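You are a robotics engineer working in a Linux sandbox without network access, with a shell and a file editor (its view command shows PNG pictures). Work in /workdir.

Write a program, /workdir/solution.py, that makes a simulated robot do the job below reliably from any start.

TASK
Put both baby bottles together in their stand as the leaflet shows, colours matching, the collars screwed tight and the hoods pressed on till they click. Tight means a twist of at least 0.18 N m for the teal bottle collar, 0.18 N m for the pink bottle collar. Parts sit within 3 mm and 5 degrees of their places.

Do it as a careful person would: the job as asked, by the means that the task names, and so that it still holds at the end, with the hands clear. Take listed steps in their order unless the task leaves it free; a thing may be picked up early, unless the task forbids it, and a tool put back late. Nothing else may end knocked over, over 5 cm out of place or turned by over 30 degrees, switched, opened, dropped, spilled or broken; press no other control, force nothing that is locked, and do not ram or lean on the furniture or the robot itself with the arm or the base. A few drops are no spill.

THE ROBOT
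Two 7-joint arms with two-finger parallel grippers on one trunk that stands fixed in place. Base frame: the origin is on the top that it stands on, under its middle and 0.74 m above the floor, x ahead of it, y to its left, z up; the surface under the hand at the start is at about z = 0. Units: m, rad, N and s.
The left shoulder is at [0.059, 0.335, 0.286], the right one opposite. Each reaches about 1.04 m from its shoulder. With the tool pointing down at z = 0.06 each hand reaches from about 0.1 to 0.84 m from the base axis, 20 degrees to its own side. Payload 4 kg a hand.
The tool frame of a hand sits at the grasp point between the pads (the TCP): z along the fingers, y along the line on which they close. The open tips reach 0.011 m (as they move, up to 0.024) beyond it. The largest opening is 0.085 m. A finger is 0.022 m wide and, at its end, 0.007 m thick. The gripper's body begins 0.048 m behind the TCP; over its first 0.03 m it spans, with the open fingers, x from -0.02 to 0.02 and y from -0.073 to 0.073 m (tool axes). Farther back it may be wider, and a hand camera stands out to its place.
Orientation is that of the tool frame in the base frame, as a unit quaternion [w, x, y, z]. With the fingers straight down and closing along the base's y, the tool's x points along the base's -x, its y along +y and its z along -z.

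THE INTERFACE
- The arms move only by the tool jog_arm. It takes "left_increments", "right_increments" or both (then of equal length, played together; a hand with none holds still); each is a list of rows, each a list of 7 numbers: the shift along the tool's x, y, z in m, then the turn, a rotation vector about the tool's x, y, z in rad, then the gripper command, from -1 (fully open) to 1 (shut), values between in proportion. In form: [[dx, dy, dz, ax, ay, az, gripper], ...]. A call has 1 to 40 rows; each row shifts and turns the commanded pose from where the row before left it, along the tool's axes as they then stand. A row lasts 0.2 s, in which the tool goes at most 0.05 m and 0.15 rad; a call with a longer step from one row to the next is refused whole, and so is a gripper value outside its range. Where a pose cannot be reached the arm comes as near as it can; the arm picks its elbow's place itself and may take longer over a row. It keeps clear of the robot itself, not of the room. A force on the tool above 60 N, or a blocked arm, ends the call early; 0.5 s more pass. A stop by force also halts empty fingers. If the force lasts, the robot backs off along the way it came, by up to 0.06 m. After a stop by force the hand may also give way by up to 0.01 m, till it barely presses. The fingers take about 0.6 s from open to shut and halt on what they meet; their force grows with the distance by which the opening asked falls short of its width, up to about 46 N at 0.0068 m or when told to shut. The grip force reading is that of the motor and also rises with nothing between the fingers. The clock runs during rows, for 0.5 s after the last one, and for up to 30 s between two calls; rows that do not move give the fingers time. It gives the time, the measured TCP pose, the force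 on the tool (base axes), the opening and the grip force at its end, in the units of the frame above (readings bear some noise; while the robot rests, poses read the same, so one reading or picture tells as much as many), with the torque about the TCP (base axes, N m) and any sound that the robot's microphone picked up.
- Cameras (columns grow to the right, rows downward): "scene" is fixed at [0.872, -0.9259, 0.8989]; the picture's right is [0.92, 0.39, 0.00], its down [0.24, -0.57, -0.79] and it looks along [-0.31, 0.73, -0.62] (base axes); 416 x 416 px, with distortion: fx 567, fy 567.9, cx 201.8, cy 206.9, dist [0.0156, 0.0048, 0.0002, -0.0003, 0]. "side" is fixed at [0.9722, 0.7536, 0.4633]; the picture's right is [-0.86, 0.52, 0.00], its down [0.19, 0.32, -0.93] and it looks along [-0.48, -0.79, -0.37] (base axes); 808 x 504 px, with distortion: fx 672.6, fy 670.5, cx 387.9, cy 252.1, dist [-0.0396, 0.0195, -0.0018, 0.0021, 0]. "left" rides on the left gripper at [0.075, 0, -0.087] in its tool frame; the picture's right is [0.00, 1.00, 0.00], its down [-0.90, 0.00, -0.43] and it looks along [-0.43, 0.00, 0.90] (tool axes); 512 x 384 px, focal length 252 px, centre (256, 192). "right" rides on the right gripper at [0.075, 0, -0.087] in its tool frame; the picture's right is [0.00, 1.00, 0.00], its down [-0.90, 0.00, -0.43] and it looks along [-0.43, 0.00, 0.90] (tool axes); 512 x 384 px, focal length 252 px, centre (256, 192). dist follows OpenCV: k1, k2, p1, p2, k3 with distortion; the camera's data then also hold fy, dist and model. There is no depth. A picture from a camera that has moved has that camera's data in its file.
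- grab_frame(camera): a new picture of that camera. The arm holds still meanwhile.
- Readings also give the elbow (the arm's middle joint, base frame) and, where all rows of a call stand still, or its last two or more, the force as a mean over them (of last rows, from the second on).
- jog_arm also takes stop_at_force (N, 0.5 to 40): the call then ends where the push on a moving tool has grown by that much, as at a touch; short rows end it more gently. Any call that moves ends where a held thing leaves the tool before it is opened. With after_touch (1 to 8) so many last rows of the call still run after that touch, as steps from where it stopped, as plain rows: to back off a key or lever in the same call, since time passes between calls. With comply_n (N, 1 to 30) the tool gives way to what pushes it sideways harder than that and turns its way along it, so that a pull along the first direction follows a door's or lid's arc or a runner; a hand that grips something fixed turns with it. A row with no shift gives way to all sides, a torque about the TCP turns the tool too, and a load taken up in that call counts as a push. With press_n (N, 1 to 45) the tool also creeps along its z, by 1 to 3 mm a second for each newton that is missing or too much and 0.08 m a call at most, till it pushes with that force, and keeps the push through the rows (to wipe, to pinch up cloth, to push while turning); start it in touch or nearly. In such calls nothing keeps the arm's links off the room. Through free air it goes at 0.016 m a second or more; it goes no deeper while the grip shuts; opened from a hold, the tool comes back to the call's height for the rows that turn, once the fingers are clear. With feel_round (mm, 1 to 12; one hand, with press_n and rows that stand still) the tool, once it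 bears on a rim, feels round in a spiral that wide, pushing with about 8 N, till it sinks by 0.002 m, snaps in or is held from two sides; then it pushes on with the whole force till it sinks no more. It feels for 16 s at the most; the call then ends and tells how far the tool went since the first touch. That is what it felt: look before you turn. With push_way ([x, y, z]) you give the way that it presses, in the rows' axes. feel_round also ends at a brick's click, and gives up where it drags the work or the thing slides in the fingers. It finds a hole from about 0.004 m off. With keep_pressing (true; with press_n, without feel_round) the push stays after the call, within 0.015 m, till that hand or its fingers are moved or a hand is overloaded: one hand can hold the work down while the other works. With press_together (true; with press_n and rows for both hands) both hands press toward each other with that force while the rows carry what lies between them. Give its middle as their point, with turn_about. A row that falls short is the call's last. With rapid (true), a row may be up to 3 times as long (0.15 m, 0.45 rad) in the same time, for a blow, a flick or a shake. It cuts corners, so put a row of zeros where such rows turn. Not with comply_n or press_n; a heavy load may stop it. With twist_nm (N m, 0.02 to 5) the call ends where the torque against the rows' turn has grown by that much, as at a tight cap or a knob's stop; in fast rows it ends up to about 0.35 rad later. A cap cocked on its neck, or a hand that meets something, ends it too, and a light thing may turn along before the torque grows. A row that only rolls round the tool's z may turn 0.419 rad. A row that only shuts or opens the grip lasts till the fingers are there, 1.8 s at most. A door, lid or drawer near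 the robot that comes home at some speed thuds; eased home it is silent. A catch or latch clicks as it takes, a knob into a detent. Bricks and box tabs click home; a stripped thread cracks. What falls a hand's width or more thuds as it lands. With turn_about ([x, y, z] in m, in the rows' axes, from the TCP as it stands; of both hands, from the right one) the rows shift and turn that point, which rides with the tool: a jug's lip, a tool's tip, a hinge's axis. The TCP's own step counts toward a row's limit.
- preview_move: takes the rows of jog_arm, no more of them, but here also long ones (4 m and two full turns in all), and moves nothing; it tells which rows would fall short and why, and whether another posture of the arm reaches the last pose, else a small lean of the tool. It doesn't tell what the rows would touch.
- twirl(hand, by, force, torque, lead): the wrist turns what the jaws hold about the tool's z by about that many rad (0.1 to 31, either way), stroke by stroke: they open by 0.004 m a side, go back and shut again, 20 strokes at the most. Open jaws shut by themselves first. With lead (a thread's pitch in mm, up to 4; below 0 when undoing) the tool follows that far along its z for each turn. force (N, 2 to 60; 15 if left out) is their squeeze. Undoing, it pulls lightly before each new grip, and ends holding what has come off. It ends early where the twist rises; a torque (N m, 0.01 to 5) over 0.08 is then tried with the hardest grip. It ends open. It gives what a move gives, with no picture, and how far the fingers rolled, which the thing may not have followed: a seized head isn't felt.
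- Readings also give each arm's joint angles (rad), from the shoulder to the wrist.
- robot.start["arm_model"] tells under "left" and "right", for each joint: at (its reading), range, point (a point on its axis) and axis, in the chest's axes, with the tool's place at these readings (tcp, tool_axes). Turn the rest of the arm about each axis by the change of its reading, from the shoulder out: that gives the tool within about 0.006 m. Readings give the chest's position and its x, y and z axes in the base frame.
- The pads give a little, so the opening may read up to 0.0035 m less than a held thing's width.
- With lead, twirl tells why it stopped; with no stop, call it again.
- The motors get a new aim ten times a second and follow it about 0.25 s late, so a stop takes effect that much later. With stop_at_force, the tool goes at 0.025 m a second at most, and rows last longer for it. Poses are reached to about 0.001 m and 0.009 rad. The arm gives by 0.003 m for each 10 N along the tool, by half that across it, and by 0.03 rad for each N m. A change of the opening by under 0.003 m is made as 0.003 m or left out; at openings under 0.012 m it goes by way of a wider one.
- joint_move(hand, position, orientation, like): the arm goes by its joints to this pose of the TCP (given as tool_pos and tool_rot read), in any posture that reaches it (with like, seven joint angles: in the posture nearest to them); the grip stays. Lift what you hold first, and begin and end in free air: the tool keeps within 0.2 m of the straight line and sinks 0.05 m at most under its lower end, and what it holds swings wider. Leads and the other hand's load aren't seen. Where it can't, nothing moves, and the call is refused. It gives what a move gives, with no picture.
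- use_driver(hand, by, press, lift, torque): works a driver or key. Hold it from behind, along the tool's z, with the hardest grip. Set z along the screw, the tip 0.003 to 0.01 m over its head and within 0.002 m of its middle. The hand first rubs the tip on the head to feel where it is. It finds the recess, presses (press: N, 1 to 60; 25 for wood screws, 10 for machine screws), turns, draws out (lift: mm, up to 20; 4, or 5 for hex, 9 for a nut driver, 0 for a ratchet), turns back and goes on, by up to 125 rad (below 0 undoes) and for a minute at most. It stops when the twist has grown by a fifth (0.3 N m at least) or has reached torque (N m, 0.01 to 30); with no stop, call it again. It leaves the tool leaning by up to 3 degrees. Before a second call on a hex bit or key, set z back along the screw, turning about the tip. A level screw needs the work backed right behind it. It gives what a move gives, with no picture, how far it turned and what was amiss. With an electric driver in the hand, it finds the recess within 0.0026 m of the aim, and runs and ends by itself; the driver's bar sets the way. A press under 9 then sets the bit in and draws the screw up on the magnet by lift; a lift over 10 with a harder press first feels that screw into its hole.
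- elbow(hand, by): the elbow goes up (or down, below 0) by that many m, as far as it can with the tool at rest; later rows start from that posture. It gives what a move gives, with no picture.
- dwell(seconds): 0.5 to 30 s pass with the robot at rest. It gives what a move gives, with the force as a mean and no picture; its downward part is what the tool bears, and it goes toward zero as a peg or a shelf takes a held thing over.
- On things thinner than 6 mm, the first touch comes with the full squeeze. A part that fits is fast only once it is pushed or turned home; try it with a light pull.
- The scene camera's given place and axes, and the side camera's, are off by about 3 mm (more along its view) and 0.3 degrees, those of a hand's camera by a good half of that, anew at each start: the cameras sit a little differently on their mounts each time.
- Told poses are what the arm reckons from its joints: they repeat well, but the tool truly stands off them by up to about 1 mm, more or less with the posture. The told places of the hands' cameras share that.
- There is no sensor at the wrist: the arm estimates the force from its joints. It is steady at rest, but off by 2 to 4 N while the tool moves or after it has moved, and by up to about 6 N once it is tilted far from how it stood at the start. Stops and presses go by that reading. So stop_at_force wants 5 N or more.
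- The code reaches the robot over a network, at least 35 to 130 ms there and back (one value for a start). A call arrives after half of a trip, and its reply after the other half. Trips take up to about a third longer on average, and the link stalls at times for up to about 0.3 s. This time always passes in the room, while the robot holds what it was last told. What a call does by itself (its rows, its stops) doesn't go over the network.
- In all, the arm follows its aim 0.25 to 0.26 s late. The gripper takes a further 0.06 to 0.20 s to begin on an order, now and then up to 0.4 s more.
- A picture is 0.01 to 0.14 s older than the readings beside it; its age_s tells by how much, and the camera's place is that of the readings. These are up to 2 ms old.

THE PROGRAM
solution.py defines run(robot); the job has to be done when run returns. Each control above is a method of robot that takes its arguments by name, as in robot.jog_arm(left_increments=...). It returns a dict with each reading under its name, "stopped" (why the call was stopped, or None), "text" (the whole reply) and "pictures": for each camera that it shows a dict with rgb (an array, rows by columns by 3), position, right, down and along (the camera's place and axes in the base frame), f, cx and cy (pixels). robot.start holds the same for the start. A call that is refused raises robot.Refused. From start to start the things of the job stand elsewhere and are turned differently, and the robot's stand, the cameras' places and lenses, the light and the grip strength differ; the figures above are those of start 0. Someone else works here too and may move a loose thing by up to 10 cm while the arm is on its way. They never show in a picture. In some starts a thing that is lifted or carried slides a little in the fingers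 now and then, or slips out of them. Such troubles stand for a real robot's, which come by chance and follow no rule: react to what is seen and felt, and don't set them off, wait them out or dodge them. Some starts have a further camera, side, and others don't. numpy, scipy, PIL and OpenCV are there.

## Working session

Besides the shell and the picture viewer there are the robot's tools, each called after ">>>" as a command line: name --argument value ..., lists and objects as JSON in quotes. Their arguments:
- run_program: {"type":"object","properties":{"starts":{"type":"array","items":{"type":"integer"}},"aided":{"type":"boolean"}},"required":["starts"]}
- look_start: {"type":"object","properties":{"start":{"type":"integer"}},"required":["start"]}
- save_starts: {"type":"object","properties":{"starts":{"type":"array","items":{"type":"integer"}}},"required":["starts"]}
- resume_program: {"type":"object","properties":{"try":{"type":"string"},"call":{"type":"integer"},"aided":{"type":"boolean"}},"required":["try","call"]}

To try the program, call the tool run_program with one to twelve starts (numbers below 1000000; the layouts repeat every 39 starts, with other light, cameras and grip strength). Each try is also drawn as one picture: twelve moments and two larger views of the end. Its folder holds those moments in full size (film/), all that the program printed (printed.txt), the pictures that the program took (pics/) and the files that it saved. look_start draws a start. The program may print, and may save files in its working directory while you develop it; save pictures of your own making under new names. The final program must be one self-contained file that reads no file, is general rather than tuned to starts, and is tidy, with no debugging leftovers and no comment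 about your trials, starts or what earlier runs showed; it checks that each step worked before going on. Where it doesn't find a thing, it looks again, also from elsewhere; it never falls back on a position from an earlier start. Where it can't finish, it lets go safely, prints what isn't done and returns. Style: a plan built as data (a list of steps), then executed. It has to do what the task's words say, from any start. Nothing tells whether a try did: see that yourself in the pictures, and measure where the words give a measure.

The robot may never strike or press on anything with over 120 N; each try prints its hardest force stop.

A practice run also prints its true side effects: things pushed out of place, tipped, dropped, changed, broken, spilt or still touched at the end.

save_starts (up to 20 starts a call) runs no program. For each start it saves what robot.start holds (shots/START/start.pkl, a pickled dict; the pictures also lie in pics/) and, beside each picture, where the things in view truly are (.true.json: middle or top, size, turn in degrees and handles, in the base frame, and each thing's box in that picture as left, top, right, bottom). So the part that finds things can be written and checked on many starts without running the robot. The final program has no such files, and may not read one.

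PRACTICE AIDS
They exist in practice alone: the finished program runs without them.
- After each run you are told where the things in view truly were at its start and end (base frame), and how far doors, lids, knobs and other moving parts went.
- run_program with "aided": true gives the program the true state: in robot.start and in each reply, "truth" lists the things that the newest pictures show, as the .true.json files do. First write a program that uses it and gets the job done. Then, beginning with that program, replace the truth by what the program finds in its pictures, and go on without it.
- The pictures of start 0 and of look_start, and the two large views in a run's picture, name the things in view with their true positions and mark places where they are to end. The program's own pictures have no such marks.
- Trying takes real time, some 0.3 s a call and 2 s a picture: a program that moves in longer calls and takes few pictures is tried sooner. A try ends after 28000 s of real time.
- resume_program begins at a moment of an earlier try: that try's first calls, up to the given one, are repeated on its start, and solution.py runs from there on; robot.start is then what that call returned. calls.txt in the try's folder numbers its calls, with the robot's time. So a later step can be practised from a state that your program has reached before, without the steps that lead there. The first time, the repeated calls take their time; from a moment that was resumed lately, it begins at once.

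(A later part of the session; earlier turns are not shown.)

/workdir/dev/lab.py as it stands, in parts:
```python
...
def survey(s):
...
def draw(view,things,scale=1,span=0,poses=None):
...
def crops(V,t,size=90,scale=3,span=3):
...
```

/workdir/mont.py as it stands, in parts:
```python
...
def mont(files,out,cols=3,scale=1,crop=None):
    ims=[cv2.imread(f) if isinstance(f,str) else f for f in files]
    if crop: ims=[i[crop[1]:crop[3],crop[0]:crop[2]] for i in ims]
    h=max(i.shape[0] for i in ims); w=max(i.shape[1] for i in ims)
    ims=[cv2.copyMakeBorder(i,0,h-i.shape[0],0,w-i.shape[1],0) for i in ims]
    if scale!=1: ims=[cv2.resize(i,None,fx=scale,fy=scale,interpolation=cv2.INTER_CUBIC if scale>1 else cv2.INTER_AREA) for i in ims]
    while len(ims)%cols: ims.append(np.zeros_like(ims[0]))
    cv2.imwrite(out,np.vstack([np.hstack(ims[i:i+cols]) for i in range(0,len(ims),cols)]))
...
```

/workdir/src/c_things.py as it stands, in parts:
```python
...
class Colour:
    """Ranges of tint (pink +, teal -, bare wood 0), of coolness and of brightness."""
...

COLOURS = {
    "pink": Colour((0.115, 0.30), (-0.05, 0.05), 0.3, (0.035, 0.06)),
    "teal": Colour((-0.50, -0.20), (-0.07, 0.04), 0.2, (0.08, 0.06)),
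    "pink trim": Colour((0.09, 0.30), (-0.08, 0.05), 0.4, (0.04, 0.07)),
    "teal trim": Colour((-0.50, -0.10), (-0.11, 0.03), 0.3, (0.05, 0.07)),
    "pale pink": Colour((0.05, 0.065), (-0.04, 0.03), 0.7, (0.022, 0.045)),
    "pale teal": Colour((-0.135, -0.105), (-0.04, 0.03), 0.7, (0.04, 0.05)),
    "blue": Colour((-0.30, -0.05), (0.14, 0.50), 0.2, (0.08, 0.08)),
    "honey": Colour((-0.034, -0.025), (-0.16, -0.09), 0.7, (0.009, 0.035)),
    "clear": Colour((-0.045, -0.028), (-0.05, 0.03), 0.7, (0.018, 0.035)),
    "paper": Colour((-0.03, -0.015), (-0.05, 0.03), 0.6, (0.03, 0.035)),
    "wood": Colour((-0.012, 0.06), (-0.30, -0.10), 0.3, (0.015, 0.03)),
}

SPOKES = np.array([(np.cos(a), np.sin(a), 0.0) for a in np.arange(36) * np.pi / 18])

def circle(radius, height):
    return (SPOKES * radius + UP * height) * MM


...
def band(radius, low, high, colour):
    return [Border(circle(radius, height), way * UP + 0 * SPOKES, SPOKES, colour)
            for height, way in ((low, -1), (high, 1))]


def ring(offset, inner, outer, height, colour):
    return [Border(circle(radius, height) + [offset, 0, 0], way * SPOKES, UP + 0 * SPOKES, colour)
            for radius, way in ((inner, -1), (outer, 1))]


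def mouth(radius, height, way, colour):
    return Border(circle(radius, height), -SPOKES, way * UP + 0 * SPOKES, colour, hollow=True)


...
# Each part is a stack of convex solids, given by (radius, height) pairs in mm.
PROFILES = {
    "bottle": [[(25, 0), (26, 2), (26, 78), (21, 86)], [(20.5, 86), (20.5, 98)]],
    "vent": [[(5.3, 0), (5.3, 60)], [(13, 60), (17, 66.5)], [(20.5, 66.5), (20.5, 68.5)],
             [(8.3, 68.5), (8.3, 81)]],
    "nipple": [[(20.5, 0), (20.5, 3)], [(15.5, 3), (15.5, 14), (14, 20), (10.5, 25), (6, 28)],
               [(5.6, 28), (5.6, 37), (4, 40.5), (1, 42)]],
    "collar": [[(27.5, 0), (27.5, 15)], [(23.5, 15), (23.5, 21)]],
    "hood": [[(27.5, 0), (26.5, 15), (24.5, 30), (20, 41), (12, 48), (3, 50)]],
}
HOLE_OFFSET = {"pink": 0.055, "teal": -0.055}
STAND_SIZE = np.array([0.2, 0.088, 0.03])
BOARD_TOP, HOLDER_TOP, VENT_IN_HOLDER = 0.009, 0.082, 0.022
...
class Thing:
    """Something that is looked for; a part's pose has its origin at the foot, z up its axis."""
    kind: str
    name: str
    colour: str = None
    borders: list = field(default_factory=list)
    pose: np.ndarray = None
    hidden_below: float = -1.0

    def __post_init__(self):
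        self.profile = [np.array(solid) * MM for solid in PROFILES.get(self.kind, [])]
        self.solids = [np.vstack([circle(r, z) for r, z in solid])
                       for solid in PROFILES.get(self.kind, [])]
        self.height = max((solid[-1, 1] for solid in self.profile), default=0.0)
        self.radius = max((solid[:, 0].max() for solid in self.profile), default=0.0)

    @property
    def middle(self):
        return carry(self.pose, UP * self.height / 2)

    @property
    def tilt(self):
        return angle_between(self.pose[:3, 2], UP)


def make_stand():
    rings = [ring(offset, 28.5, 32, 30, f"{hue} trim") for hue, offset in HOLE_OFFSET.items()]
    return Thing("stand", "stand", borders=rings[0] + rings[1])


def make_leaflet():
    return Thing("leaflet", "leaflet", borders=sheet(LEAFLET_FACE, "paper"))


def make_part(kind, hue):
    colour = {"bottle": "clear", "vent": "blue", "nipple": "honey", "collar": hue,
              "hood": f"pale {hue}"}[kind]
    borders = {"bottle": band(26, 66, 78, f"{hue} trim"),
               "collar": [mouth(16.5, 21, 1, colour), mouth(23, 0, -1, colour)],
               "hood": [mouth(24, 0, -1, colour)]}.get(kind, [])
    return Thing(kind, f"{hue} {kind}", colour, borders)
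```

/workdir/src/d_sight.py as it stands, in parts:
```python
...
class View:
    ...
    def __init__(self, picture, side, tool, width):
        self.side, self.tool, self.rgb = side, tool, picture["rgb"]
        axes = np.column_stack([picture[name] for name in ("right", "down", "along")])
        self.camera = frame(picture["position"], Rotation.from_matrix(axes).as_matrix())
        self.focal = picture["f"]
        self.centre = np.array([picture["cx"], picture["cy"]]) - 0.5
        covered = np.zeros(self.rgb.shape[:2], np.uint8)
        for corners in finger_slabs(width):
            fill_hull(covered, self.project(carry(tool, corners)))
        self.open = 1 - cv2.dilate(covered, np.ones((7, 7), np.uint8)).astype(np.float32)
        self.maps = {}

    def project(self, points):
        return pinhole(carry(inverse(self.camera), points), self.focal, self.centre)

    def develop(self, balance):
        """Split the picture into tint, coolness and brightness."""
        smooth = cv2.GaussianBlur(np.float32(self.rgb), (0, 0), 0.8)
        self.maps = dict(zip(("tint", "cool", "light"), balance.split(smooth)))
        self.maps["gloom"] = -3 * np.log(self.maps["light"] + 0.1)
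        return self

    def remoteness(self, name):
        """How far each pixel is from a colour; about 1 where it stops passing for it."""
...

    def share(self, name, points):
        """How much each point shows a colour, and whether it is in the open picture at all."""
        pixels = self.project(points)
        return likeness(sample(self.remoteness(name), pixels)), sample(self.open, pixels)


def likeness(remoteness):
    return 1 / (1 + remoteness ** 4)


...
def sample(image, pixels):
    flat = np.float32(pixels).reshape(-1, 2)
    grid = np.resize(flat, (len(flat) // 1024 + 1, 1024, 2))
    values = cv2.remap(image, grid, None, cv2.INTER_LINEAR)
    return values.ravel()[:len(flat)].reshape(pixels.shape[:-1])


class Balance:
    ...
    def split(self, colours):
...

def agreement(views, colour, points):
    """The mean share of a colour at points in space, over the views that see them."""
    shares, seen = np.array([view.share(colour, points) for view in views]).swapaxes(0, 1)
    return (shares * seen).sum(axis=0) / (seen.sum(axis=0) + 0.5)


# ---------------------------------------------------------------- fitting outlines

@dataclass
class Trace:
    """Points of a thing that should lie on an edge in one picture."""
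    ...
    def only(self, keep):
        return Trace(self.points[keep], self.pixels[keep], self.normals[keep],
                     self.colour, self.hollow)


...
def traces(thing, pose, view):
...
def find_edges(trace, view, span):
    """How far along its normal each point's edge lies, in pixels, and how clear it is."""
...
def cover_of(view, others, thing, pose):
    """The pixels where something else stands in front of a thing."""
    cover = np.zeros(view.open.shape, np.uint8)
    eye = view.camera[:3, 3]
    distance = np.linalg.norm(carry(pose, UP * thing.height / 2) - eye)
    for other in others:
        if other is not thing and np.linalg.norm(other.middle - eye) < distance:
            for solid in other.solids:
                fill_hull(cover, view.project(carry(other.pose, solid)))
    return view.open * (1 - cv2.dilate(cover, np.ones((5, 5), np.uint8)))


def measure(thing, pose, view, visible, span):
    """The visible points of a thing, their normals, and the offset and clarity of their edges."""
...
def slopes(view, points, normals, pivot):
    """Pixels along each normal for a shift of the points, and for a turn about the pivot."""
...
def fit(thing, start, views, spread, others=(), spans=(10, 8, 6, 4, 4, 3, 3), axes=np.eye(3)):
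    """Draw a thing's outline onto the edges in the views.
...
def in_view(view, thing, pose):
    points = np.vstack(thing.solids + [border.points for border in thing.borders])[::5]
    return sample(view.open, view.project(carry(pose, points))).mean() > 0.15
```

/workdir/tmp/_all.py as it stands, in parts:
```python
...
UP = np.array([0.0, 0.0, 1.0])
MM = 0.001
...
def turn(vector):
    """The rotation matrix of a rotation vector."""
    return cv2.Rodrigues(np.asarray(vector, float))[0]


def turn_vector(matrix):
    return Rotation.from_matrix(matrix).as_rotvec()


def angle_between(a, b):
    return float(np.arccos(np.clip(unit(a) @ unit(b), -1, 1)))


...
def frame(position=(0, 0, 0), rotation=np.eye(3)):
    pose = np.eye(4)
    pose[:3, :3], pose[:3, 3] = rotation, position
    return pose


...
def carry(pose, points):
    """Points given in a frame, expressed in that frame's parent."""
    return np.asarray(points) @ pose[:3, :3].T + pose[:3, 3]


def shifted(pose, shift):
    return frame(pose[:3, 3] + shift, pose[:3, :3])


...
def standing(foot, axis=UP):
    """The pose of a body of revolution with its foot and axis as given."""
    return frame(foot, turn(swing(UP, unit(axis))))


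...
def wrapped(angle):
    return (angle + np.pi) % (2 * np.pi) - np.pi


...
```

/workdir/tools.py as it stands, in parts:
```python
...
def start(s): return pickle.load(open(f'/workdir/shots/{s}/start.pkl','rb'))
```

```bash
cd /workdir && python3 - <<'E'
s=open('src/c_things.py').read()
a=s.index('COLOURS = {'); b=s.index('SPOKES =')
s=s[:a]+'''COLOURS = {
    "pink": Colour((0.115, 0.30), (0.01, 0.07), 0.3, (0.035, 0.06)),
    "teal": Colour((-0.50, -0.21), (-0.02, 0.05), 0.2, (0.07, 0.06)),
    "pink trim": Colour((0.09, 0.30), (-0.04, 0.07), 0.4, (0.04, 0.06)),
    "teal trim": Colour((-0.50, -0.10), (-0.08, 0.04), 0.3, (0.05, 0.06)),
    "pale pink": Colour((0.055, 0.07), (0.02, 0.05), 0.7, (0.025, 0.05)),
    "pale teal": Colour((-0.12, -0.10), (0.0, 0.03), 0.7, (0.04, 0.05)),
    "blue": Colour((-0.25, -0.05), (0.18, 0.50), 0.2, (0.08, 0.09)),
    "honey": Colour((-0.03, -0.022), (-0.14, -0.06), 0.7, (0.009, 0.035)),
    "clear": Colour((-0.035, -0.015), (-0.01, 0.03), 0.7, (0.02, 0.035)),
    "paper": Colour((-0.025, -0.005), (-0.02, 0.03), 0.5, (0.02, 0.035)),
    "wood": Colour((-0.012, 0.06), (-0.30, -0.07), 0.3, (0.015, 0.025)),
}

'''+s[b:]
open('src/c_things.py','w').write(s)
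s=open('src/d_sight.py').read()
a=s.index('def agreement'); b=s.index('# ---------------------------------------------------------------- fitting')
s=s[:a]+s[b:]
a=s.index('    def share(self'); b=s.index('def likeness')
s=s[:a].rstrip()+'\n\n\n'+s[b:]
open('src/d_sight.py','w').write(s)
E
cat > src/e_search.py <<'E'
# ---------------------------------------------------------------- searching

CELL, LAYER = 0.005, 0.006
FREE = (0.01, 0.01, 0.005, 0.3, 0.3, 0.3)
ON_TABLE = (0.01, 0.01, 1e-4, 1e-3, 1e-3, 0.2)
RESTING_TILTS = {"bottle": (90, 55), "vent": (77,), "nipple": (112,), "collar": (90,),
                 "hood": (96,)}


class Volume:
    """The space over the table, each cell with the colours that the views show there."""

    def __init__(self, views, low=(0.0, -0.7), high=(1.0, 0.7)):
        self.views, self.low, self.shares = views, np.array(low), {}
        cells = np.mgrid[0:0.11:LAYER, low[0]:high[0]:CELL, low[1]:high[1]:CELL]
        self.cells = np.float32(np.stack([cells[1], cells[2], cells[0]], axis=-1))
        self.pixels = [np.float32(view.project(self.cells)) for view in views]
        self.seen = sum(sample(view.open, pixels) for view, pixels in zip(views, self.pixels))

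    def share(self, colour):
        if colour not in self.shares:
            votes = sum(sample(likeness(view.remoteness(colour)) * view.open, pixels)
                        for view, pixels in zip(self.views, self.pixels))
            self.shares[colour] = votes / (self.seen + 0.5)
        return self.shares[colour]

    def forget(self, cells):
        self.seen = np.where(cells, 1e3, self.seen)
        self.shares = {}

    def mean_share(self, colour, points):
        """For every place on the table, the mean share of a colour at points set down there."""
        share = self.share(colour)
        total = np.zeros(share.shape[1:], np.float32)
        steps = np.round(points / [CELL, CELL, LAYER]).astype(int)
        steps = steps[steps[:, 2] < len(share)]
        rows, columns = total.shape
        for x, y, z in steps:
            total[max(-x, 0):rows - max(x, 0), max(-y, 0):columns - max(y, 0)] += \
                share[max(z, 0), max(x, 0):rows + min(x, 0), max(y, 0):columns + min(y, 0)]
        return total / max(len(steps), 1)


def probes(thing, pose):
    """By colour, points that should show it and points round about that should not."""
    groups = {}
    if thing.solids:
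        levels = np.vstack([np.linspace(solid[0], solid[-1], 2 + int(np.ptp(solid[:, 1]) / 0.02))
                            for solid in thing.profile]) / MM
        groups[thing.colour] = [[circle(0.7 * r, z)[::6] for r, z in levels],
                                [circle(r + 14, z)[::6] for r, z in levels]]
    for border in thing.borders:
        if border.hollow and (pose[:3, :3] @ border.facing[0])[2] < 0.5:
            continue
        inside, outside = groups.setdefault(border.colour, [[], []])
        inside.append((border.points - 0.002 * border.outward)[::2])
        outside.append((border.points + 0.010 * border.outward)[::2])
    for colour, sides in groups.items():
        sides = [carry(pose, np.vstack(points)) for points in sides]
        yield colour, *(points[points[:, 2] > thing.hidden_below] for points in sides)


def resting_poses(thing):
    """The ways in which a thing may rest, with its middle over the origin."""
    if not thing.solids:
        return [frame(rotation=turn(UP * yaw)) for yaw in np.radians(np.arange(0, 360, 4))]
    if thing.hidden_below > 0:
        return [frame(UP * VENT_IN_HOLDER)]
    axes = [UP, -UP] + [np.sin(tilt) * spoke + np.cos(tilt) * UP for spoke in SPOKES[::2]
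                        for tilt in np.radians(RESTING_TILTS[thing.kind])]
    poses = [standing(-axis * thing.height / 2, axis) for axis in axes]
    return [shifted(pose, UP * (0.005 - lowest(thing, pose))) for pose in poses]


def lowest(thing, pose):
    return carry(pose, np.vstack(thing.solids))[:, 2].min()


def guesses(thing, volume, count):
    """The likeliest poses of a thing by colour alone, no two of them alike."""
    found = []
    for pose in resting_poses(thing):
        scores = np.prod([np.maximum(volume.mean_share(colour, inside)
                                     - 0.7 * volume.mean_share(colour, outside), 0)
                          for colour, inside, outside in probes(thing, pose)], axis=0)
        for _ in range(3):
            x, y = np.unravel_index(scores.argmax(), scores.shape)
            found.append((scores[x, y], shifted(pose, volume.cells[0, x, y])))
            scores[max(x - 8, 0):x + 9, max(y - 8, 0):y + 9] = 0
    kept = []
    for score, pose in sorted(found, key=lambda entry: -entry[0]):
        if score > 0 and len(kept) < count and not any(alike(thing, pose, other)
                                                       for _, other in kept):
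            kept.append((score, pose))
    return kept


def alike(thing, pose, other):
    axis = 2 if thing.solids else 0
    gap = np.linalg.norm(carry(pose, UP * thing.height / 2) - carry(other, UP * thing.height / 2))
    return gap < 0.03 and angle_between(pose[:3, axis], other[:3, axis]) < 1.0
E
cat > tmp/v7.py <<'E'
from dev.lab import *
import sys
def match(T,t,pose):
    c=carry(pose,UP*t.height/2); hue=t.name.split()[0]
    key={'stand':'stand','leaflet':'leaflet','bottle':hue+' baby bottle','vent':'vent','nipple':'nipple','collar':hue+' bottle collar','hood':hue+' bottle hood'}[t.kind]
    c2=[x for x in T if key in x['name']]
    x=min(c2,key=lambda x:np.linalg.norm(np.array(x['centre'])[:2]-c[:2]))
    return (c-x['centre'])*1000,x
for s in map(int,sys.argv[1:]):
    t0=time.time(); V,T=survey(s); vol=Volume(V); print('start',s,round(time.time()-t0,1))
    th=[make_leaflet(),make_stand()]+[make_part(k,h) for k in('collar','hood','bottle') for h in('pink','teal')]+[make_part('vent','pink'),make_part('nipple','pink')]
    th[-2].hidden_below=.082
    for t in th:
        t0=time.time(); G=guesses(t,vol,5); t1=time.time(); out=[]
        for sc,p in G:
            f=fit(t,p,V,FREE if t.solids else ON_TABLE)
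            e,x=match(T,t,f.pose)
            out.append(f'{sc:.2f} {f.support:.2f} '+(f'e({e[0]:.0f},{e[1]:.0f},{e[2]:.0f}) t{np.degrees(angle_between(f.pose[:3,2],UP)):.0f}/{x["tilt"]}' if np.hypot(*e[:2])<40 else 'X'))
        print(f'{t.name:12s}{t1-t0:.1f} {time.time()-t1:.1f}',' | '.join(out))
E
python3 -m tmp.v7 4 29
```

```text
start 4 0.7
leaflet     0.2 0.1 0.59 0.72 e(-2,-2,-133) t0/0 | 0.47 0.11 X | 0.44 0.00 e(27,-4,-133) t0/0 | 0.44 0.22 X | 0.42 0.22 e(-34,-15,-133) t0/0
stand       0.4 0.3 0.17 0.58 e(0,-1,-15) t0/0 | 0.03 0.31 e(27,-14,-15) t0/0 | 0.03 0.37 e(29,1,-15) t0/0 | 0.02 0.08 X | 0.02 0.07 X
pink collar 0.1 0.2 0.77 0.83 e(1,-1,-2) t3/0 | 0.53 0.55 e(-0,-1,-8) t154/0 | 0.48 0.37 e(-5,-6,-2) t88/0 | 0.47 0.31 e(-4,-10,7) t91/0 | 0.45 0.36 e(-3,7,6) t75/0
teal collar 0.1 0.1 0.83 0.90 e(1,-2,-14) t2/0 | 0.58 0.57 e(-1,-1,-13) t150/0 | 0.54 0.31 e(-7,9,1) t90/0 | 0.53 0.43 e(4,-9,-11) t101/0 | 0.52 0.29 e(4,9,2) t80/0
pink hood   0.1 0.1 0.65 0.59 e(4,3,-2) t17/12 | 0.52 0.65 e(-6,-4,-7) t57/12 | 0.52 0.30 e(6,4,-6) t103/12 | 0.46 0.27 e(-0,6,-9) t111/12 | 0.44 0.29 e(3,-3,-5) t104/12
teal hood   0.1 0.1 0.65 0.65 e(-1,-3,3) t6/0 | 0.51 0.30 e(-1,-4,-0) t100/0 | 0.47 0.61 e(3,7,-3) t68/0 | 0.45 0.35 e(-6,-1,-5) t80/0 | 0.43 0.40 e(1,-4,-0) t101/0
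pink bottle 0.3 0.3 0.13 0.64 e(0,-1,-0) t60/62 | 0.08 0.21 X | 0.07 0.19 X | 0.07 0.19 X | 0.06 0.21 X
teal bottle 0.2 0.2 0.12 0.67 e(-1,-2,-2) t1/0 | 0.09 0.30 X | 0.08 0.19 X | 0.07 0.14 X | 0.07 0.14 e(6,29,-14) t62/0
pink vent   0.1 0.1 0.82 0.79 e(-2,-1,1) t3/0 | 0.81 0.81 e(-0,-3,-5) t1/0 | 0.30 0.63 X
pink nipple 0.1 0.2 0.72 0.73 e(0,-3,-5) t13/18 | 0.68 0.73 e(1,2,-1) t6/0 | 0.68 0.57 e(1,-9,-14) t87/18 | 0.59 0.73 e(-2,-1,-31) t174/0 | 0.57 0.55 e(-2,13,-16) t169/18
start 29 0.7
leaflet     0.2 0.2 0.60 0.58 e(0,3,-133) t0/0 | 0.44 0.00 X | 0.44 0.40 X | 0.41 0.23 X | 0.39 0.14 X
stand       0.4 0.2 0.20 0.54 e(1,-0,-15) t0/0 | 0.03 0.11 X | 0.03 0.33 X | 0.02 0.33 X | 0.02 0.12 X
pink collar 0.1 0.3 0.77 0.77 e(1,-3,-1) t5/0 | 0.60 0.53 e(0,-3,-4) t150/0 | 0.57 0.37 e(-2,-10,2) t100/0 | 0.51 0.33 e(5,-10,2) t99/0 | 0.50 0.30 e(-7,-2,3) t101/0
teal collar 0.1 0.2 0.83 0.70 e(2,-0,-11) t3/0 | 0.58 0.38 e(-2,-7,-7) t100/0 | 0.56 0.54 e(1,2,-10) t145/0 | 0.56 0.27 e(6,9,3) t85/0 | 0.56 0.31 e(-2,10,2) t90/0
pink hood   0.1 0.2 0.57 0.58 e(1,-4,6) t7/0 | 0.53 0.36 e(0,-9,-5) t104/0 | 0.52 0.38 e(-1,3,-2) t85/0 | 0.50 0.33 e(4,-7,-5) t90/0 | 0.43 0.36 e(6,-0,-4) t97/0
teal hood   0.1 0.1 0.67 0.69 e(4,-0,0) t18/16 | 0.55 0.35 e(5,-2,-2) t100/16 | 0.50 0.68 e(-8,7,4) t59/16 | 0.46 0.32 e(4,2,-0) t98/16 | 0.44 0.59 e(-6,-2,-4) t68/16
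pink bottle 0.2 0.2 0.10 0.68 e(1,-4,-0) t2/0 | 0.08 0.25 X | 0.07 0.13 X | 0.07 0.22 X | 0.06 0.19 X
teal bottle 0.2 0.2 0.10 0.51 e(-0,2,-6) t82/90 | 0.09 0.22 e(-33,8,1) t81/90 | 0.07 0.14 e(2,28,22) t62/90 | 0.07 0.27 e(25,-0,27) t5/90 | 0.07 0.22 X
pink vent   0.1 0.1 0.83 0.84 e(1,-1,-1) t0/0 | 0.82 0.98 e(2,1,-3) t1/0 | 0.34 0.80 X
pink nipple 0.1 0.2 0.69 0.65 e(1,-0,1) t18/18 | 0.64 0.61 e(-4,-9,-17) t154/18 | 0.62 0.59 e(8,-1,-7) t4/0 | 0.61 0.51 e(5,-2,-13) t125/18 | 0.54 0.54 e(-9,-10,-13) t131/18
```

```bash
cd /workdir && cat > tmp/v8.py <<'E'
from dev.lab import *
V,T=survey(4)
ims=[]
for kind,hue,key in (('collar','teal','teal bottle collar'),('hood','teal','teal bottle hood'),('bottle','teal','teal baby')):
    t=make_part(kind,hue); x=[x for x in T if key in x['name']][0]
    t.pose=frame(np.array(x['centre'])-UP*t.height/2)
    c=crops(V,t,size=64 if kind!='bottle' else 128,scale=6 if kind!='bottle' else 3,span=5)[:5]; ims+=c+[0*c[0]]*(5-len(c))
mont(ims,'tmp/a.png',cols=5)
print([(v.focal,v.centre) for v in V[:2]])
E
python3 -m tmp.v8
```

```text
[(252.5, array([255.5, 191.5])), (252.5, array([255.5, 191.5]))]
```

View /workdir/tmp/a.png

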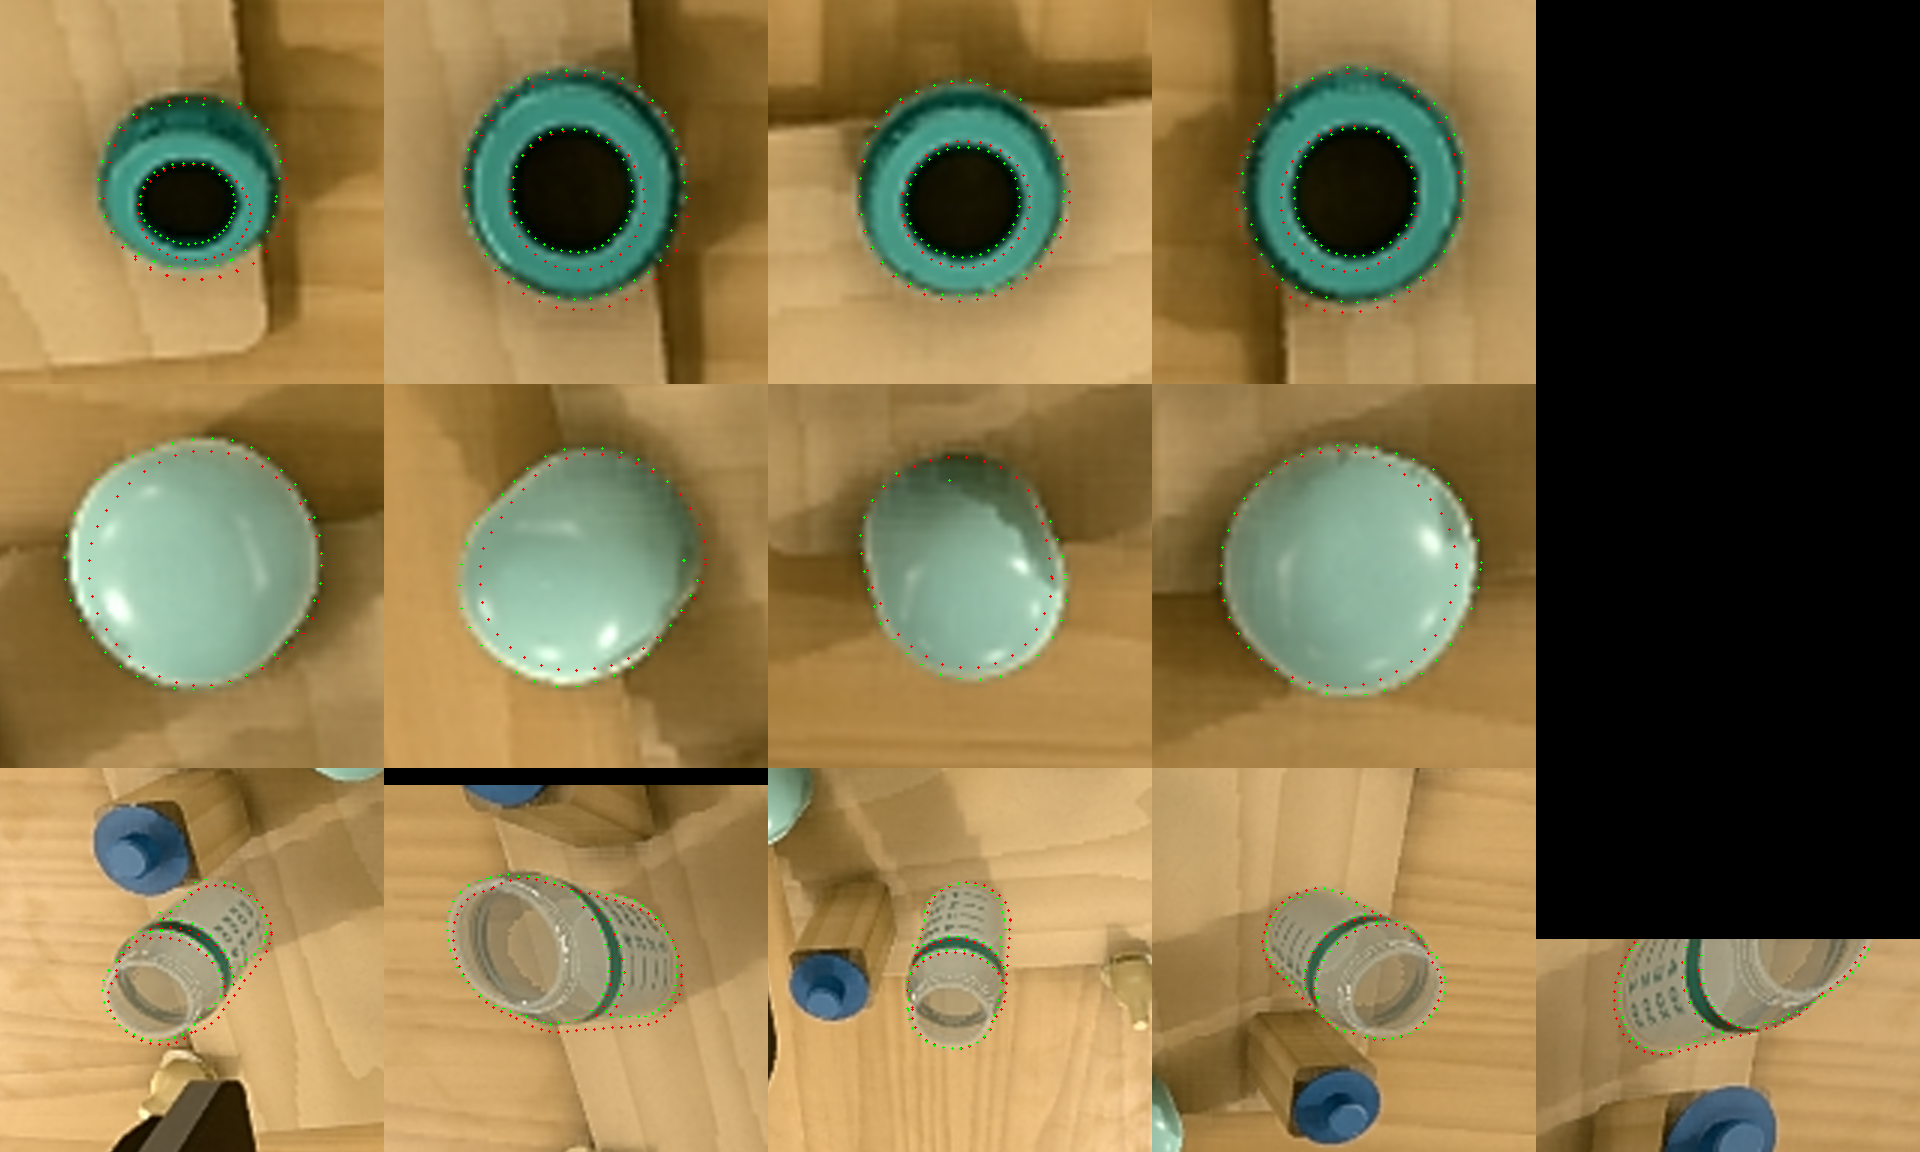

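```bash
cd /workdir && python3 - <<'E'
s=open('src/d_sight.py').read()
s=s.replace('''self.maps["gloom"] = -3 * np.log(self.maps["light"] + 0.1)''','''self.maps["gloom"] = -5 * np.minimum(self.maps["light"], 1.0)''')
open('src/d_sight.py','w').write(s)
E
cat > tmp/v9.py <<'E'
from dev.lab import *
import pickle
KEY={'bottle':'{} baby bottle','vent':'vent','nipple':'nipple','collar':'{} bottle collar','hood':'{} bottle hood'}
def truths(T):
    out=[]
    for x in T:
        if x.get('tilt',0)>0: continue
        if 'stand' in x['name']:
            t=make_stand(); t.pose=frame(np.array(x['centre'])*[1,1,0],turn(UP*np.radians(x['yaw']))); out.append(t)
        for k,n in KEY.items():
            for h in('pink','teal')[:1+('{' in n)]:
                if n.format(h) in x['name']:
                    t=make_part(k,h); c=np.array(x['centre']); c[2]=(.022 if k=='vent' else .009)
                    t.pose=frame(c); t.hidden_below=.083 if k=='vent' else -1; out.append(t)
    return out
rec=[]; mounts=[]
for s in range(39):
    V,T=survey(s); th=truths(T)
    for side in('left','right'):
        W=[v for v in V if v.side==side]; tot=np.zeros(6)
        for it,span in enumerate((5,4,3,3)):
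            A=np.diag(1/np.square([.002]*3+[.005]*3)); b=-A@tot
            for v in W:
                for t in th:
                    if not in_view(v,t,t.pose): continue
                    vis=cover_of(v,th,t,t.pose)
                    P,N,o,c=measure(t,t.pose,v,vis,span)
                    if it==3:
                        for i,tr in enumerate(traces(t,t.pose,v)):
                            tr=tr.only((sample(vis,tr.pixels)>.99)&(tr.points[:,2]>t.hidden_below)) if len(tr.points) else tr
                            if not len(tr.points): continue
                            oo,cc=find_edges(tr,v,4); J=slopes(v,tr.points,tr.normals,t.middle)[:,:3]; g=np.linalg.norm(J,axis=1)
                            for k in np.nonzero(cc>.4)[0]: rec.append((t.name if t.kind in('collar','hood','bottle') else t.kind,i,(tr.points[k]-t.pose[:3,3])[2]*1000,oo[k],g[k]/1000,J[k,2]/g[k],np.hypot(*(tr.points[k]-t.pose[:3,3])[:2])*1000))
                    if t.kind in('hood','nipple'): continue
                    J=-slopes(v,P,N,v.camera[:3,3])@np.kron(np.eye(2),v.camera[:3,:3]); J=np.c_[J,np.full(len(J),.5)]
                    w=c/(1+(3*o/span)**2)*.2; F=J.T@(J*w[:,None]); g=J.T@(w*o); ex=F[:6,6]/(F[6,6]+.2)
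                    A+=F[:6,:6]-np.outer(ex,F[6,:6]); b+=g[:6]-ex*g[6]
            d=np.linalg.solve(A,b); tot+=d
            for v in W: v.camera=v.camera@frame(d[:3],turn(d[3:]))
        mounts.append(tot*1000)
m=np.array(mounts); print('mount mean',m.mean(0),'sd',m.std(0))
pickle.dump(rec,open('tmp/rec.pkl','wb'))
E
cat > tmp/v10.py <<'E'
from dev.lab import *
rec=pk('tmp/rec.pkl'); G={}
for r in rec: G.setdefault(r[:2],[]).append(r[2:])
for k in sorted(G):
    x=np.array(G[k]); ph=np.degrees(np.arcsin(np.clip(x[:,3],-1,1))); out=[]
    for a in range(-60,60,15):
        m=(ph>=a)&(ph<a+15)
        if m.sum()>40: out.append(f'{a+7}:{np.median(x[m,1]/x[m,2]):+.1f}')
    print(k,len(x),'px %.2f'%np.median(x[:,1]),' '.join(out))
E
python3 -m tmp.v9 && python3 -m tmp.v10
```

```text
mount mean [-0.129 -0.096 -0.198 -0.442 -0.671 -0.187] sd [1.029 0.881 2.383 1.687 2.355 2.762]
('nipple', 0) 6508 px 0.33 -53:+0.1 -38:+0.6 -23:+0.6 -8:+0.4 7:+0.5 22:+0.5 37:+0.2
('nipple', 1) 1013 px 0.26 7:+0.4 22:+0.4 37:-0.0
('nipple', 2) 413 px 0.87 7:+1.3 22:+1.5 37:+1.3
('pink bottle', 0) 5424 px -0.20 -38:-1.4 -23:-0.7 -8:-0.3 7:-0.2 22:+1.0
('pink bottle', 1) 1376 px 0.81 7:+1.3 22:+0.9 37:+0.8
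('pink bottle', 2) 1030 px 1.13 -53:+1.4 -38:+1.5 -23:+1.4 -8:+1.4
('pink bottle', 3) 896 px -0.47 7:+0.4 22:-0.4 37:-1.1 52:-0.8
('pink collar', 0) 5961 px 0.10 -53:-0.2 -38:-0.2 -23:-0.3 -8:+0.1 7:+0.3 22:+0.2 37:+0.6
('pink collar', 1) 533 px 0.35 22:+0.9 37:+0.5 52:+0.2
('pink collar', 2) 5365 px 1.33 -53:+1.7 -38:+2.3 -23:+2.1 -8:+2.0 7:+1.8 22:+1.9 37:+1.7 52:+1.7
('pink hood', 0) 4066 px 1.41 -53:+0.4 -38:+0.7 -23:+0.7 -8:+0.8 7:+3.0 22:+4.6 37:+4.9
('stand', 0) 8598 px 1.23 -38:+1.8 -23:+1.5 -8:+1.4 7:+1.8 22:+1.8 37:+1.8
('stand', 1) 8834 px 1.32 -38:+1.6 -23:+1.7 -8:+1.7 7:+1.8 22:+1.9 37:+2.0
('stand', 2) 5176 px 1.12 -38:+1.5 -23:+1.5 -8:+1.5 7:+1.5 22:+1.5 37:+1.5
('stand', 3) 6156 px 1.13 -38:+1.3 -23:+1.4 -8:+1.5 7:+1.5 22:+1.5 37:+1.5
('teal bottle', 0) 6327 px -0.26 -38:-1.2 -23:-1.1 -8:-0.4 7:-0.2 22:+0.7
('teal bottle', 1) 1577 px 0.57 7:+1.0 22:+0.7 37:+0.5
('teal bottle', 2) 1040 px 1.20 -53:+2.1 -38:+1.9 -23:+1.6 -8:+1.5
('teal bottle', 3) 911 px -0.21 7:+0.2 22:-0.2 37:-0.7 52:-1.4
('teal collar', 0) 5810 px -0.54 -53:-0.4 -38:-0.8 -23:-1.7 -8:-0.9 7:-0.7 22:-0.5 37:-0.0
('teal collar', 1) 300 px -0.35 22:+0.2 37:-0.2 52:-3.6
('teal collar', 2) 5120 px 1.06 -53:+1.3 -38:+1.4 -23:+1.5 -8:+1.6 7:+1.5 22:+1.7 37:+1.7
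('teal hood', 0) 3575 px 1.38 -38:-0.1 -23:-0.2 -8:+0.4 7:+2.5 22:+4.0 37:+4.8
('vent', 2) 9598 px -0.05 -38:+0.5 -23:+0.3 -8:+0.0 7:-0.1 22:-0.3 37:-0.3
('vent', 3) 34 px 0.03 
```

```bash
cd /workdir && python3 - <<'E'
s=open('src/c_things.py').read()
a=s.index('PROFILES = {'); b=s.index('HOLE_OFFSET')
s=s[:a]+'''PROFILES = {
    "bottle": [[(22.5, 0), (26, 5), (26, 79), (21, 88)], [(21, 88), (21, 98)]],
    "vent": [[(5.3, 0), (5.3, 60)], [(13, 60), (17, 66.5)], [(20.5, 66), (20.5, 68)],
             [(8.3, 68), (8.3, 81)]],
    "nipple": [[(20.5, 0), (20.5, 3)], [(15.5, 3), (15.5, 14), (14, 20), (10.5, 25), (6, 28)],
               [(6, 28), (6.3, 38), (4.8, 41), (1, 42)]],
    "collar": [[(27.5, 0), (27.5, 15)], [(23.5, 15), (23.5, 21)]],
    "hood": [[(27.5, 0), (26.3, 34), (24.5, 41), (20.5, 46.5), (12, 49.5), (3, 50)]],
}
'''+s[b:]
s=s.replace("ring(offset, 28.5, 32, 30,","ring(offset, 27.5, 33, 30,").replace("band(26, 66, 78,","band(26, 64.5, 76.5,").replace("mouth(16.5, 21, 1, colour)","mouth(15, 21, 1, colour)")
open('src/c_things.py','w').write(s)

s=open('src/d_sight.py').read()
a=s.index('@dataclass\nclass Fit:')
s=s[:a]+'''def evidence(thing, pose, view, visible, span):
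    """The normal equations of one view for a thing's motion, and how many points met an edge.

    The view itself may be a little out of place, and may show edges a little swollen.
    """
    points, normals, offsets, clarity = measure(thing, pose, view, visible, span)
    rows = slopes(view, points, normals, thing.middle_at(pose))
    rows = np.c_[rows, rows[:, :3] * 0.6 * MM, np.full(len(rows), 0.6)]
    weights = clarity / (1 + (3 * offsets / span) ** 2)
    full, pull = rows.T @ (rows * weights[:, None]), rows.T @ (weights * offsets)
    excuse = full[:6, 6:] @ np.linalg.inv(full[6:, 6:] + np.eye(4))
    return (full[:6, :6] - excuse @ full[6:, :6], pull[:6] - excuse @ pull[6:],
            np.array([clarity @ (np.abs(offsets) < 2), len(offsets)]))


def in_view(view, thing, pose):
    points = np.vstack(thing.solids + [border.points for border in thing.borders])[::5]
    return sample(view.open, view.project(carry(pose, points))).mean() > 0.15


def nudged(thing, pose, step):
    pivot, rotation = thing.middle_at(pose), turn(step[3:])
    return frame(pivot + step[:3] - rotation @ pivot, rotation) @ pose


@dataclass
class Fit:
    """A pose, the share of the outline that met an edge, and how many points that was."""
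    pose: np.ndarray
    support: float
    points: float


def fit(thing, start, views, spread, others=(), spans=(10, 8, 6, 4, 3, 3), axes=np.eye(3)):
    """Draw a thing's outline onto the edges, within a spread along and about the given axes."""
    views = [view for view in views if in_view(view, thing, start)]
    visible = [cover_of(view, others, thing, start) for view in views]
    basis = np.kron(np.eye(2), axes)
    stiffness = basis @ np.diag(1 / np.square(spread)) @ basis.T
    pose, met, count = start, 0, 0
    for span in spans if views else ():
        terms = [evidence(thing, pose, view, mask, span) for view, mask in zip(views, visible)]
        matrix, vector, (met, count) = (sum(column) for column in zip(*terms))
        moved = np.r_[thing.middle_at(pose) - thing.middle_at(start),
                      turn_vector(pose[:3, :3] @ start[:3, :3].T)]
        pose = nudged(thing, pose, np.linalg.solve(matrix + stiffness, vector - stiffness @ moved))
    return Fit(pose, met / max(count, 1), met)


def mount_error(views, things, spreads):
    """How one camera sits off its told place, from things seen with the hand turned about."""
    matrix = np.diag(1 / np.square([0.001, 0.001, 0.002, 0.002, 0.002, 0.003]))
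    vector = -matrix @ views[0].mount
    for thing, spread in zip(things, spreads):
        joint, pull = np.diag(np.r_[1 / np.square(spread), np.zeros(6)]), np.zeros(12)
        for view in views:
            if in_view(view, thing, thing.pose):
                visible = cover_of(view, things, thing, thing.pose)
                block, push, _ = evidence(thing, thing.pose, view, visible, 4)
                axes = view.camera[:3, :3]
                lever = np.cross(axes.T, thing.middle - view.camera[:3, 3]).T
                link = np.c_[np.eye(6), -np.block([[axes, lever], [0 * axes, axes]])]
                joint, pull = joint + link.T @ block @ link, pull + link.T @ push
        excuse = joint[6:, :6] @ np.linalg.inv(joint[:6, :6])
        matrix = matrix + joint[6:, 6:] - excuse @ joint[:6, 6:]
        vector = vector + pull[6:] - excuse @ pull[:6]
    return views[0].mount + np.linalg.solve(matrix, vector)
'''
s=s.replace('''        self.camera = frame(picture["position"], Rotation.from_matrix(axes).as_matrix())
''','''        self.told = frame(picture["position"], Rotation.from_matrix(axes).as_matrix())
        self.remount(np.zeros(6))
''')
s=s.replace('''    def project(self, points):''','''    def remount(self, mount):
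        self.mount, self.camera = mount, self.told @ frame(mount[:3], turn(mount[3:]))
        return self

    def project(self, points):''')
s=s.replace("np.linalg.norm(carry(pose, UP * thing.height / 2) - eye)","np.linalg.norm(thing.middle_at(pose) - eye)")
open('src/d_sight.py','w').write(s)
s=open('src/c_things.py').read()
s=s.replace('''    @property
    def middle(self):
        return carry(self.pose, UP * self.height / 2)
''','''    def middle_at(self, pose):
        return carry(pose, UP * self.height / 2)

    @property
    def middle(self):
        return self.middle_at(self.pose)
''')
open('src/c_things.py','w').write(s)
s=open('src/e_search.py').read()
s=s.replace("np.linalg.norm(carry(pose, UP * thing.height / 2) - carry(other, UP * thing.height / 2))","np.linalg.norm(thing.middle_at(pose) - thing.middle_at(other))")
s=s.replace('''FREE = (0.01, 0.01, 0.005, 0.3, 0.3, 0.3)
ON_TABLE = (0.01, 0.01, 1e-4, 1e-3, 1e-3, 0.2)
''','''FREE = (0.01, 0.01, 0.004, 0.3, 0.3, 0.3)
RESTING = (0.01, 0.01, 0.0007, 0.1, 0.1, 0.1)
LEVEL = (0.01, 0.01, 0.0003, 0.002, 0.002, 0.2)
''')
s+='''

def grounded(thing, pose):
    """The nearest pose in which a part truly rests, and how freely it may leave that pose."""
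    if not thing.solids:
        return frame(pose[:3, 3] * [1, 1, 0], turn(turn_vector(pose[:3, :3]) * UP)), LEVEL
    spread, axis = RESTING, pose[:3, 2]
    if thing.hidden_below > 0 or abs(axis[2]) > np.cos(np.radians(4)):
        axis = UP * np.sign(axis[2])
        pose, spread = standing(thing.middle_at(pose) - axis * thing.height / 2, axis), LEVEL
    bottom = lowest(thing, pose)
    floor = VENT_IN_HOLDER if thing.hidden_below > 0 else BOARD_TOP * (bottom > BOARD_TOP / 2)
    return shifted(pose, UP * (floor - bottom)), spread


def rest(thing, start, views, others=()):
    """Fit a thing that lies or stands about, beginning from a rough pose."""
    loose = fit(thing, start, views, FREE if thing.solids else LEVEL, others)
    pose, spread = grounded(thing, loose.pose)
    return fit(thing, pose, views, spread, others, spans=(4, 3, 3))


def search(thing, volume, others):
    """The best fit of a thing anywhere in a volume that no other part takes up, or None."""
    best, best_merit = None, 0
    for score, pose in guesses(thing, volume, 5, others):
        found = rest(thing, pose, volume.views, others)
        merit = found.support * score ** 0.5
        if found.support > 0.4 and found.points > 25 and merit > best_merit:
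            best, best_merit = found, merit
    return best
'''
s=s.replace("def guesses(thing, volume, count):","def guesses(thing, volume, count, others):")
s=s.replace('''        for _ in range(3):
            x, y''','''        scores[taken] = 0
        for _ in range(3):
            x, y''')
s=s.replace('''    found = []
    for pose in resting_poses(thing):''','''    found, taken = [], np.zeros(volume.cells.shape[1:3], bool)
    for other in others:
        if other is not thing and other.solids and thing.solids:
            gaps = np.linalg.norm(volume.cells[0, ..., :2] - other.middle[:2], axis=-1)
            taken |= gaps < other.radius + 0.4 * thing.radius
    for pose in resting_poses(thing):''')
open('src/e_search.py','w').write(s)
E
cat >> dev/lab.py <<'E'
def match(T,t,pose):
    c=t.middle_at(pose); hue=t.name.split()[0]
    key={'stand':'stand','leaflet':'leaflet','bottle':hue+' baby bottle','vent':'vent','nipple':'nipple','collar':hue+' bottle collar','hood':hue+' bottle hood'}[t.kind]
    c2=[x for x in T if key in x['name']]
    if not c2: return np.full(3,999.),{'tilt':-1}
    x=min(c2,key=lambda x:np.linalg.norm(np.array(x['centre'])[:2]-c[:2]))
    e=(c-x['centre'])*1000
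    if not t.solids: e[2]=np.degrees(wrapped(np.arctan2(pose[1,0],pose[0,0])-np.radians(x['yaw']-90*(t.kind=='leaflet'))))
    return e,x
E
cat > tmp/v11.py <<'E'
from dev.lab import *
import sys,pickle
R={}; out={}
for s in (map(int,sys.argv[1:]) if sys.argv[1:] else range(39)):
    t0=time.time(); V,T=survey(s); vol=Volume(V)
    th=[make_leaflet(),make_stand()]+[make_part(k,h) for k in('collar','hood','bottle','vent','nipple') for h in('pink','teal')]
    found=[]; sup={}
    for t in th:
        if t.kind=='vent': t.hidden_below=.083
        f=search(t,vol,[x for x in found if x.solids])
        if f is None: print(s,t.name,'not found'); continue
        t.pose=f.pose; found.append(t)
    parts=[x for x in found if x.solids]
    for _ in range(2):
        for side in('left','right'):
            W=[v for v in V if v.side==side]; use=[t for t in found if t.kind!='leaflet']
            m=mount_error(W,use,[grounded(t,t.pose)[1] for t in use])
            for v in W: v.remount(m)
        for t in found: f=rest(t,t.pose,V,parts); t.pose=f.pose; sup[t.name]=f.support
    for t in found:
        e,x=match(T,t,t.pose); dt=np.degrees(t.tilt)-x['tilt']
        R.setdefault(t.kind,[]).append(np.r_[e,dt,sup[t.name]])
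        if np.abs(e).max()>(8 if t.kind=='leaflet' else 3) or abs(dt)>5 or sup[t.name]<.45: print(s,t.name,'e',e.round(1),'tilt',round(np.degrees(t.tilt)),x['tilt'],'sup %.2f'%sup[t.name])
    out[s]=dict(poses={t.name:t.pose for t in found},mounts={v.side:v.mount for v in V})
for k,x in R.items():
    x=np.array(x); print(f'{k:8s} med',np.median(x,0).round(2),'p90',np.percentile(np.abs(x[:,:4]),90,axis=0).round(1),'minsup %.2f'%x[:,4].min())
print(time.time()-t0)
if not sys.argv[1:]: pickle.dump(out,open('data/found.pkl','wb'))
E
timeout 560 python3 -m tmp.v11
```

```text
0 pink nipple e [ 1.8 -0.2  1.8] tilt 5 0 sup 0.82
1 pink bottle not found
1 teal bottle not found
2 pink bottle not found
2 teal bottle not found
3 stand e [ 1.3 -0.7  0.5] tilt 0 0 sup 0.39
3 teal collar e [-0.9  2.8  3.3] tilt 5 0 sup 0.78
3 teal hood e [-2.8  3.6  6.9] tilt 12 17 sup 0.88
3 teal bottle e [-1.2  4.2  0.1] tilt 0 0 sup 0.70
3 teal vent e [-1.8  3.1 -0.5] tilt 0 0 sup 0.97
6 pink nipple e [-0.9 -0.8  2.3] tilt 8 0 sup 0.72
7 teal nipple e [ 1.2  3.  -5.7] tilt 10 0 sup 0.86
8 teal hood e [ 0.3 -0.7 -2.7] tilt 10 17 sup 0.69
13 pink bottle not found
13 teal bottle not found
13 teal hood e [-0.8  0.7  7.1] tilt 19 0 sup 0.58
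14 teal bottle not found
14 teal collar e [-0.3 -1.6  1.6] tilt 18 13 sup 0.53
18 teal nipple e [ -0.7 -11.6   6.1] tilt 10 22 sup 0.71
20 pink bottle not found
21 pink bottle not found
23 teal bottle not found
24 teal nipple e [-0.8 -3.7  1.8] tilt 5 0 sup 0.60
25 pink bottle not found
25 pink nipple e [-0.3 -1.5 -0.5] tilt 19 24 sup 0.68
26 pink bottle not found
27 teal nipple e [-0.8  3.4  2. ] tilt 9 0 sup 0.73
28 pink bottle not found
29 teal nipple e [ 5.1 -0.9 -9. ] tilt 0 0 sup 0.56
30 pink bottle not found
32 teal nipple not found
33 teal bottle not found
35 teal nipple e [-0.7 -4.5  2.6] tilt 9 0 sup 0.73
36 pink bottle not found
36 teal bottle not found
36 teal nipple e [ 0.  -0.8 -0. ] tilt 0 0 sup 0.42
37 teal collar e [-1.3 -0.9 -9.3] tilt 0 0 sup 0.94
37 teal nipple e [-1.2 -0.1 -5.5] tilt 90 19 sup 0.78
38 teal hood e [-0.7  5.   8.3] tilt 9 10 sup 0.85
leaflet  med [-0.81  0.22  0.02  0.05  0.81] p90 [1.9 3.1 0.4 0.1] minsup 0.69
stand    med [ 0.25 -0.09  0.14  0.04  0.73] p90 [1.2 1.2 0.4 0.1] minsup 0.39
collar   med [ 0.17  0.05 -0.51  0.01  0.94] p90 [1.4 1.5 0.8 1. ] minsup 0.53
hood     med [0.2  0.25 0.06 0.01 0.88] p90 [1.8 1.5 1.1 2.6] minsup 0.58
bottle   med [-0.    0.1  -0.04  0.03  0.78] p90 [1.5 1.3 0.7 0.8] minsup 0.55
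vent     med [-0.04  0.14 -0.52  0.    0.98] p90 [1.5 1.4 0.6 0. ] minsup 0.86
nipple   med [ 0.11 -0.27  0.01  0.01  0.75] p90 [1.3 2.  1.8 5.2] minsup 0.42
7.137826204299927
```

```bash
cd /workdir && cat > tmp/v12.py <<'E'
from dev.lab import *
F=pk('data/found.pkl'); ims=[]
for s,i in ((4,9),(11,0),(32,8),(28,9)):
    V,T=survey(s); v=V[i].remount(F[s]['mounts'][V[i].side]); t=make_leaflet(); t.pose=F[s]['poses']['leaflet']
    im=draw(v,[t],1); 
    for b in t.borders:
        for p in v.project(carry(t.pose,b.points)): cv2.circle(im,tuple(np.int32(p)),2,(0,0,255),-1)
    ims.append(im)
mont(ims,'tmp/a.png',cols=4)
E
python3 -m tmp.v12
```

```text
(no output)
```

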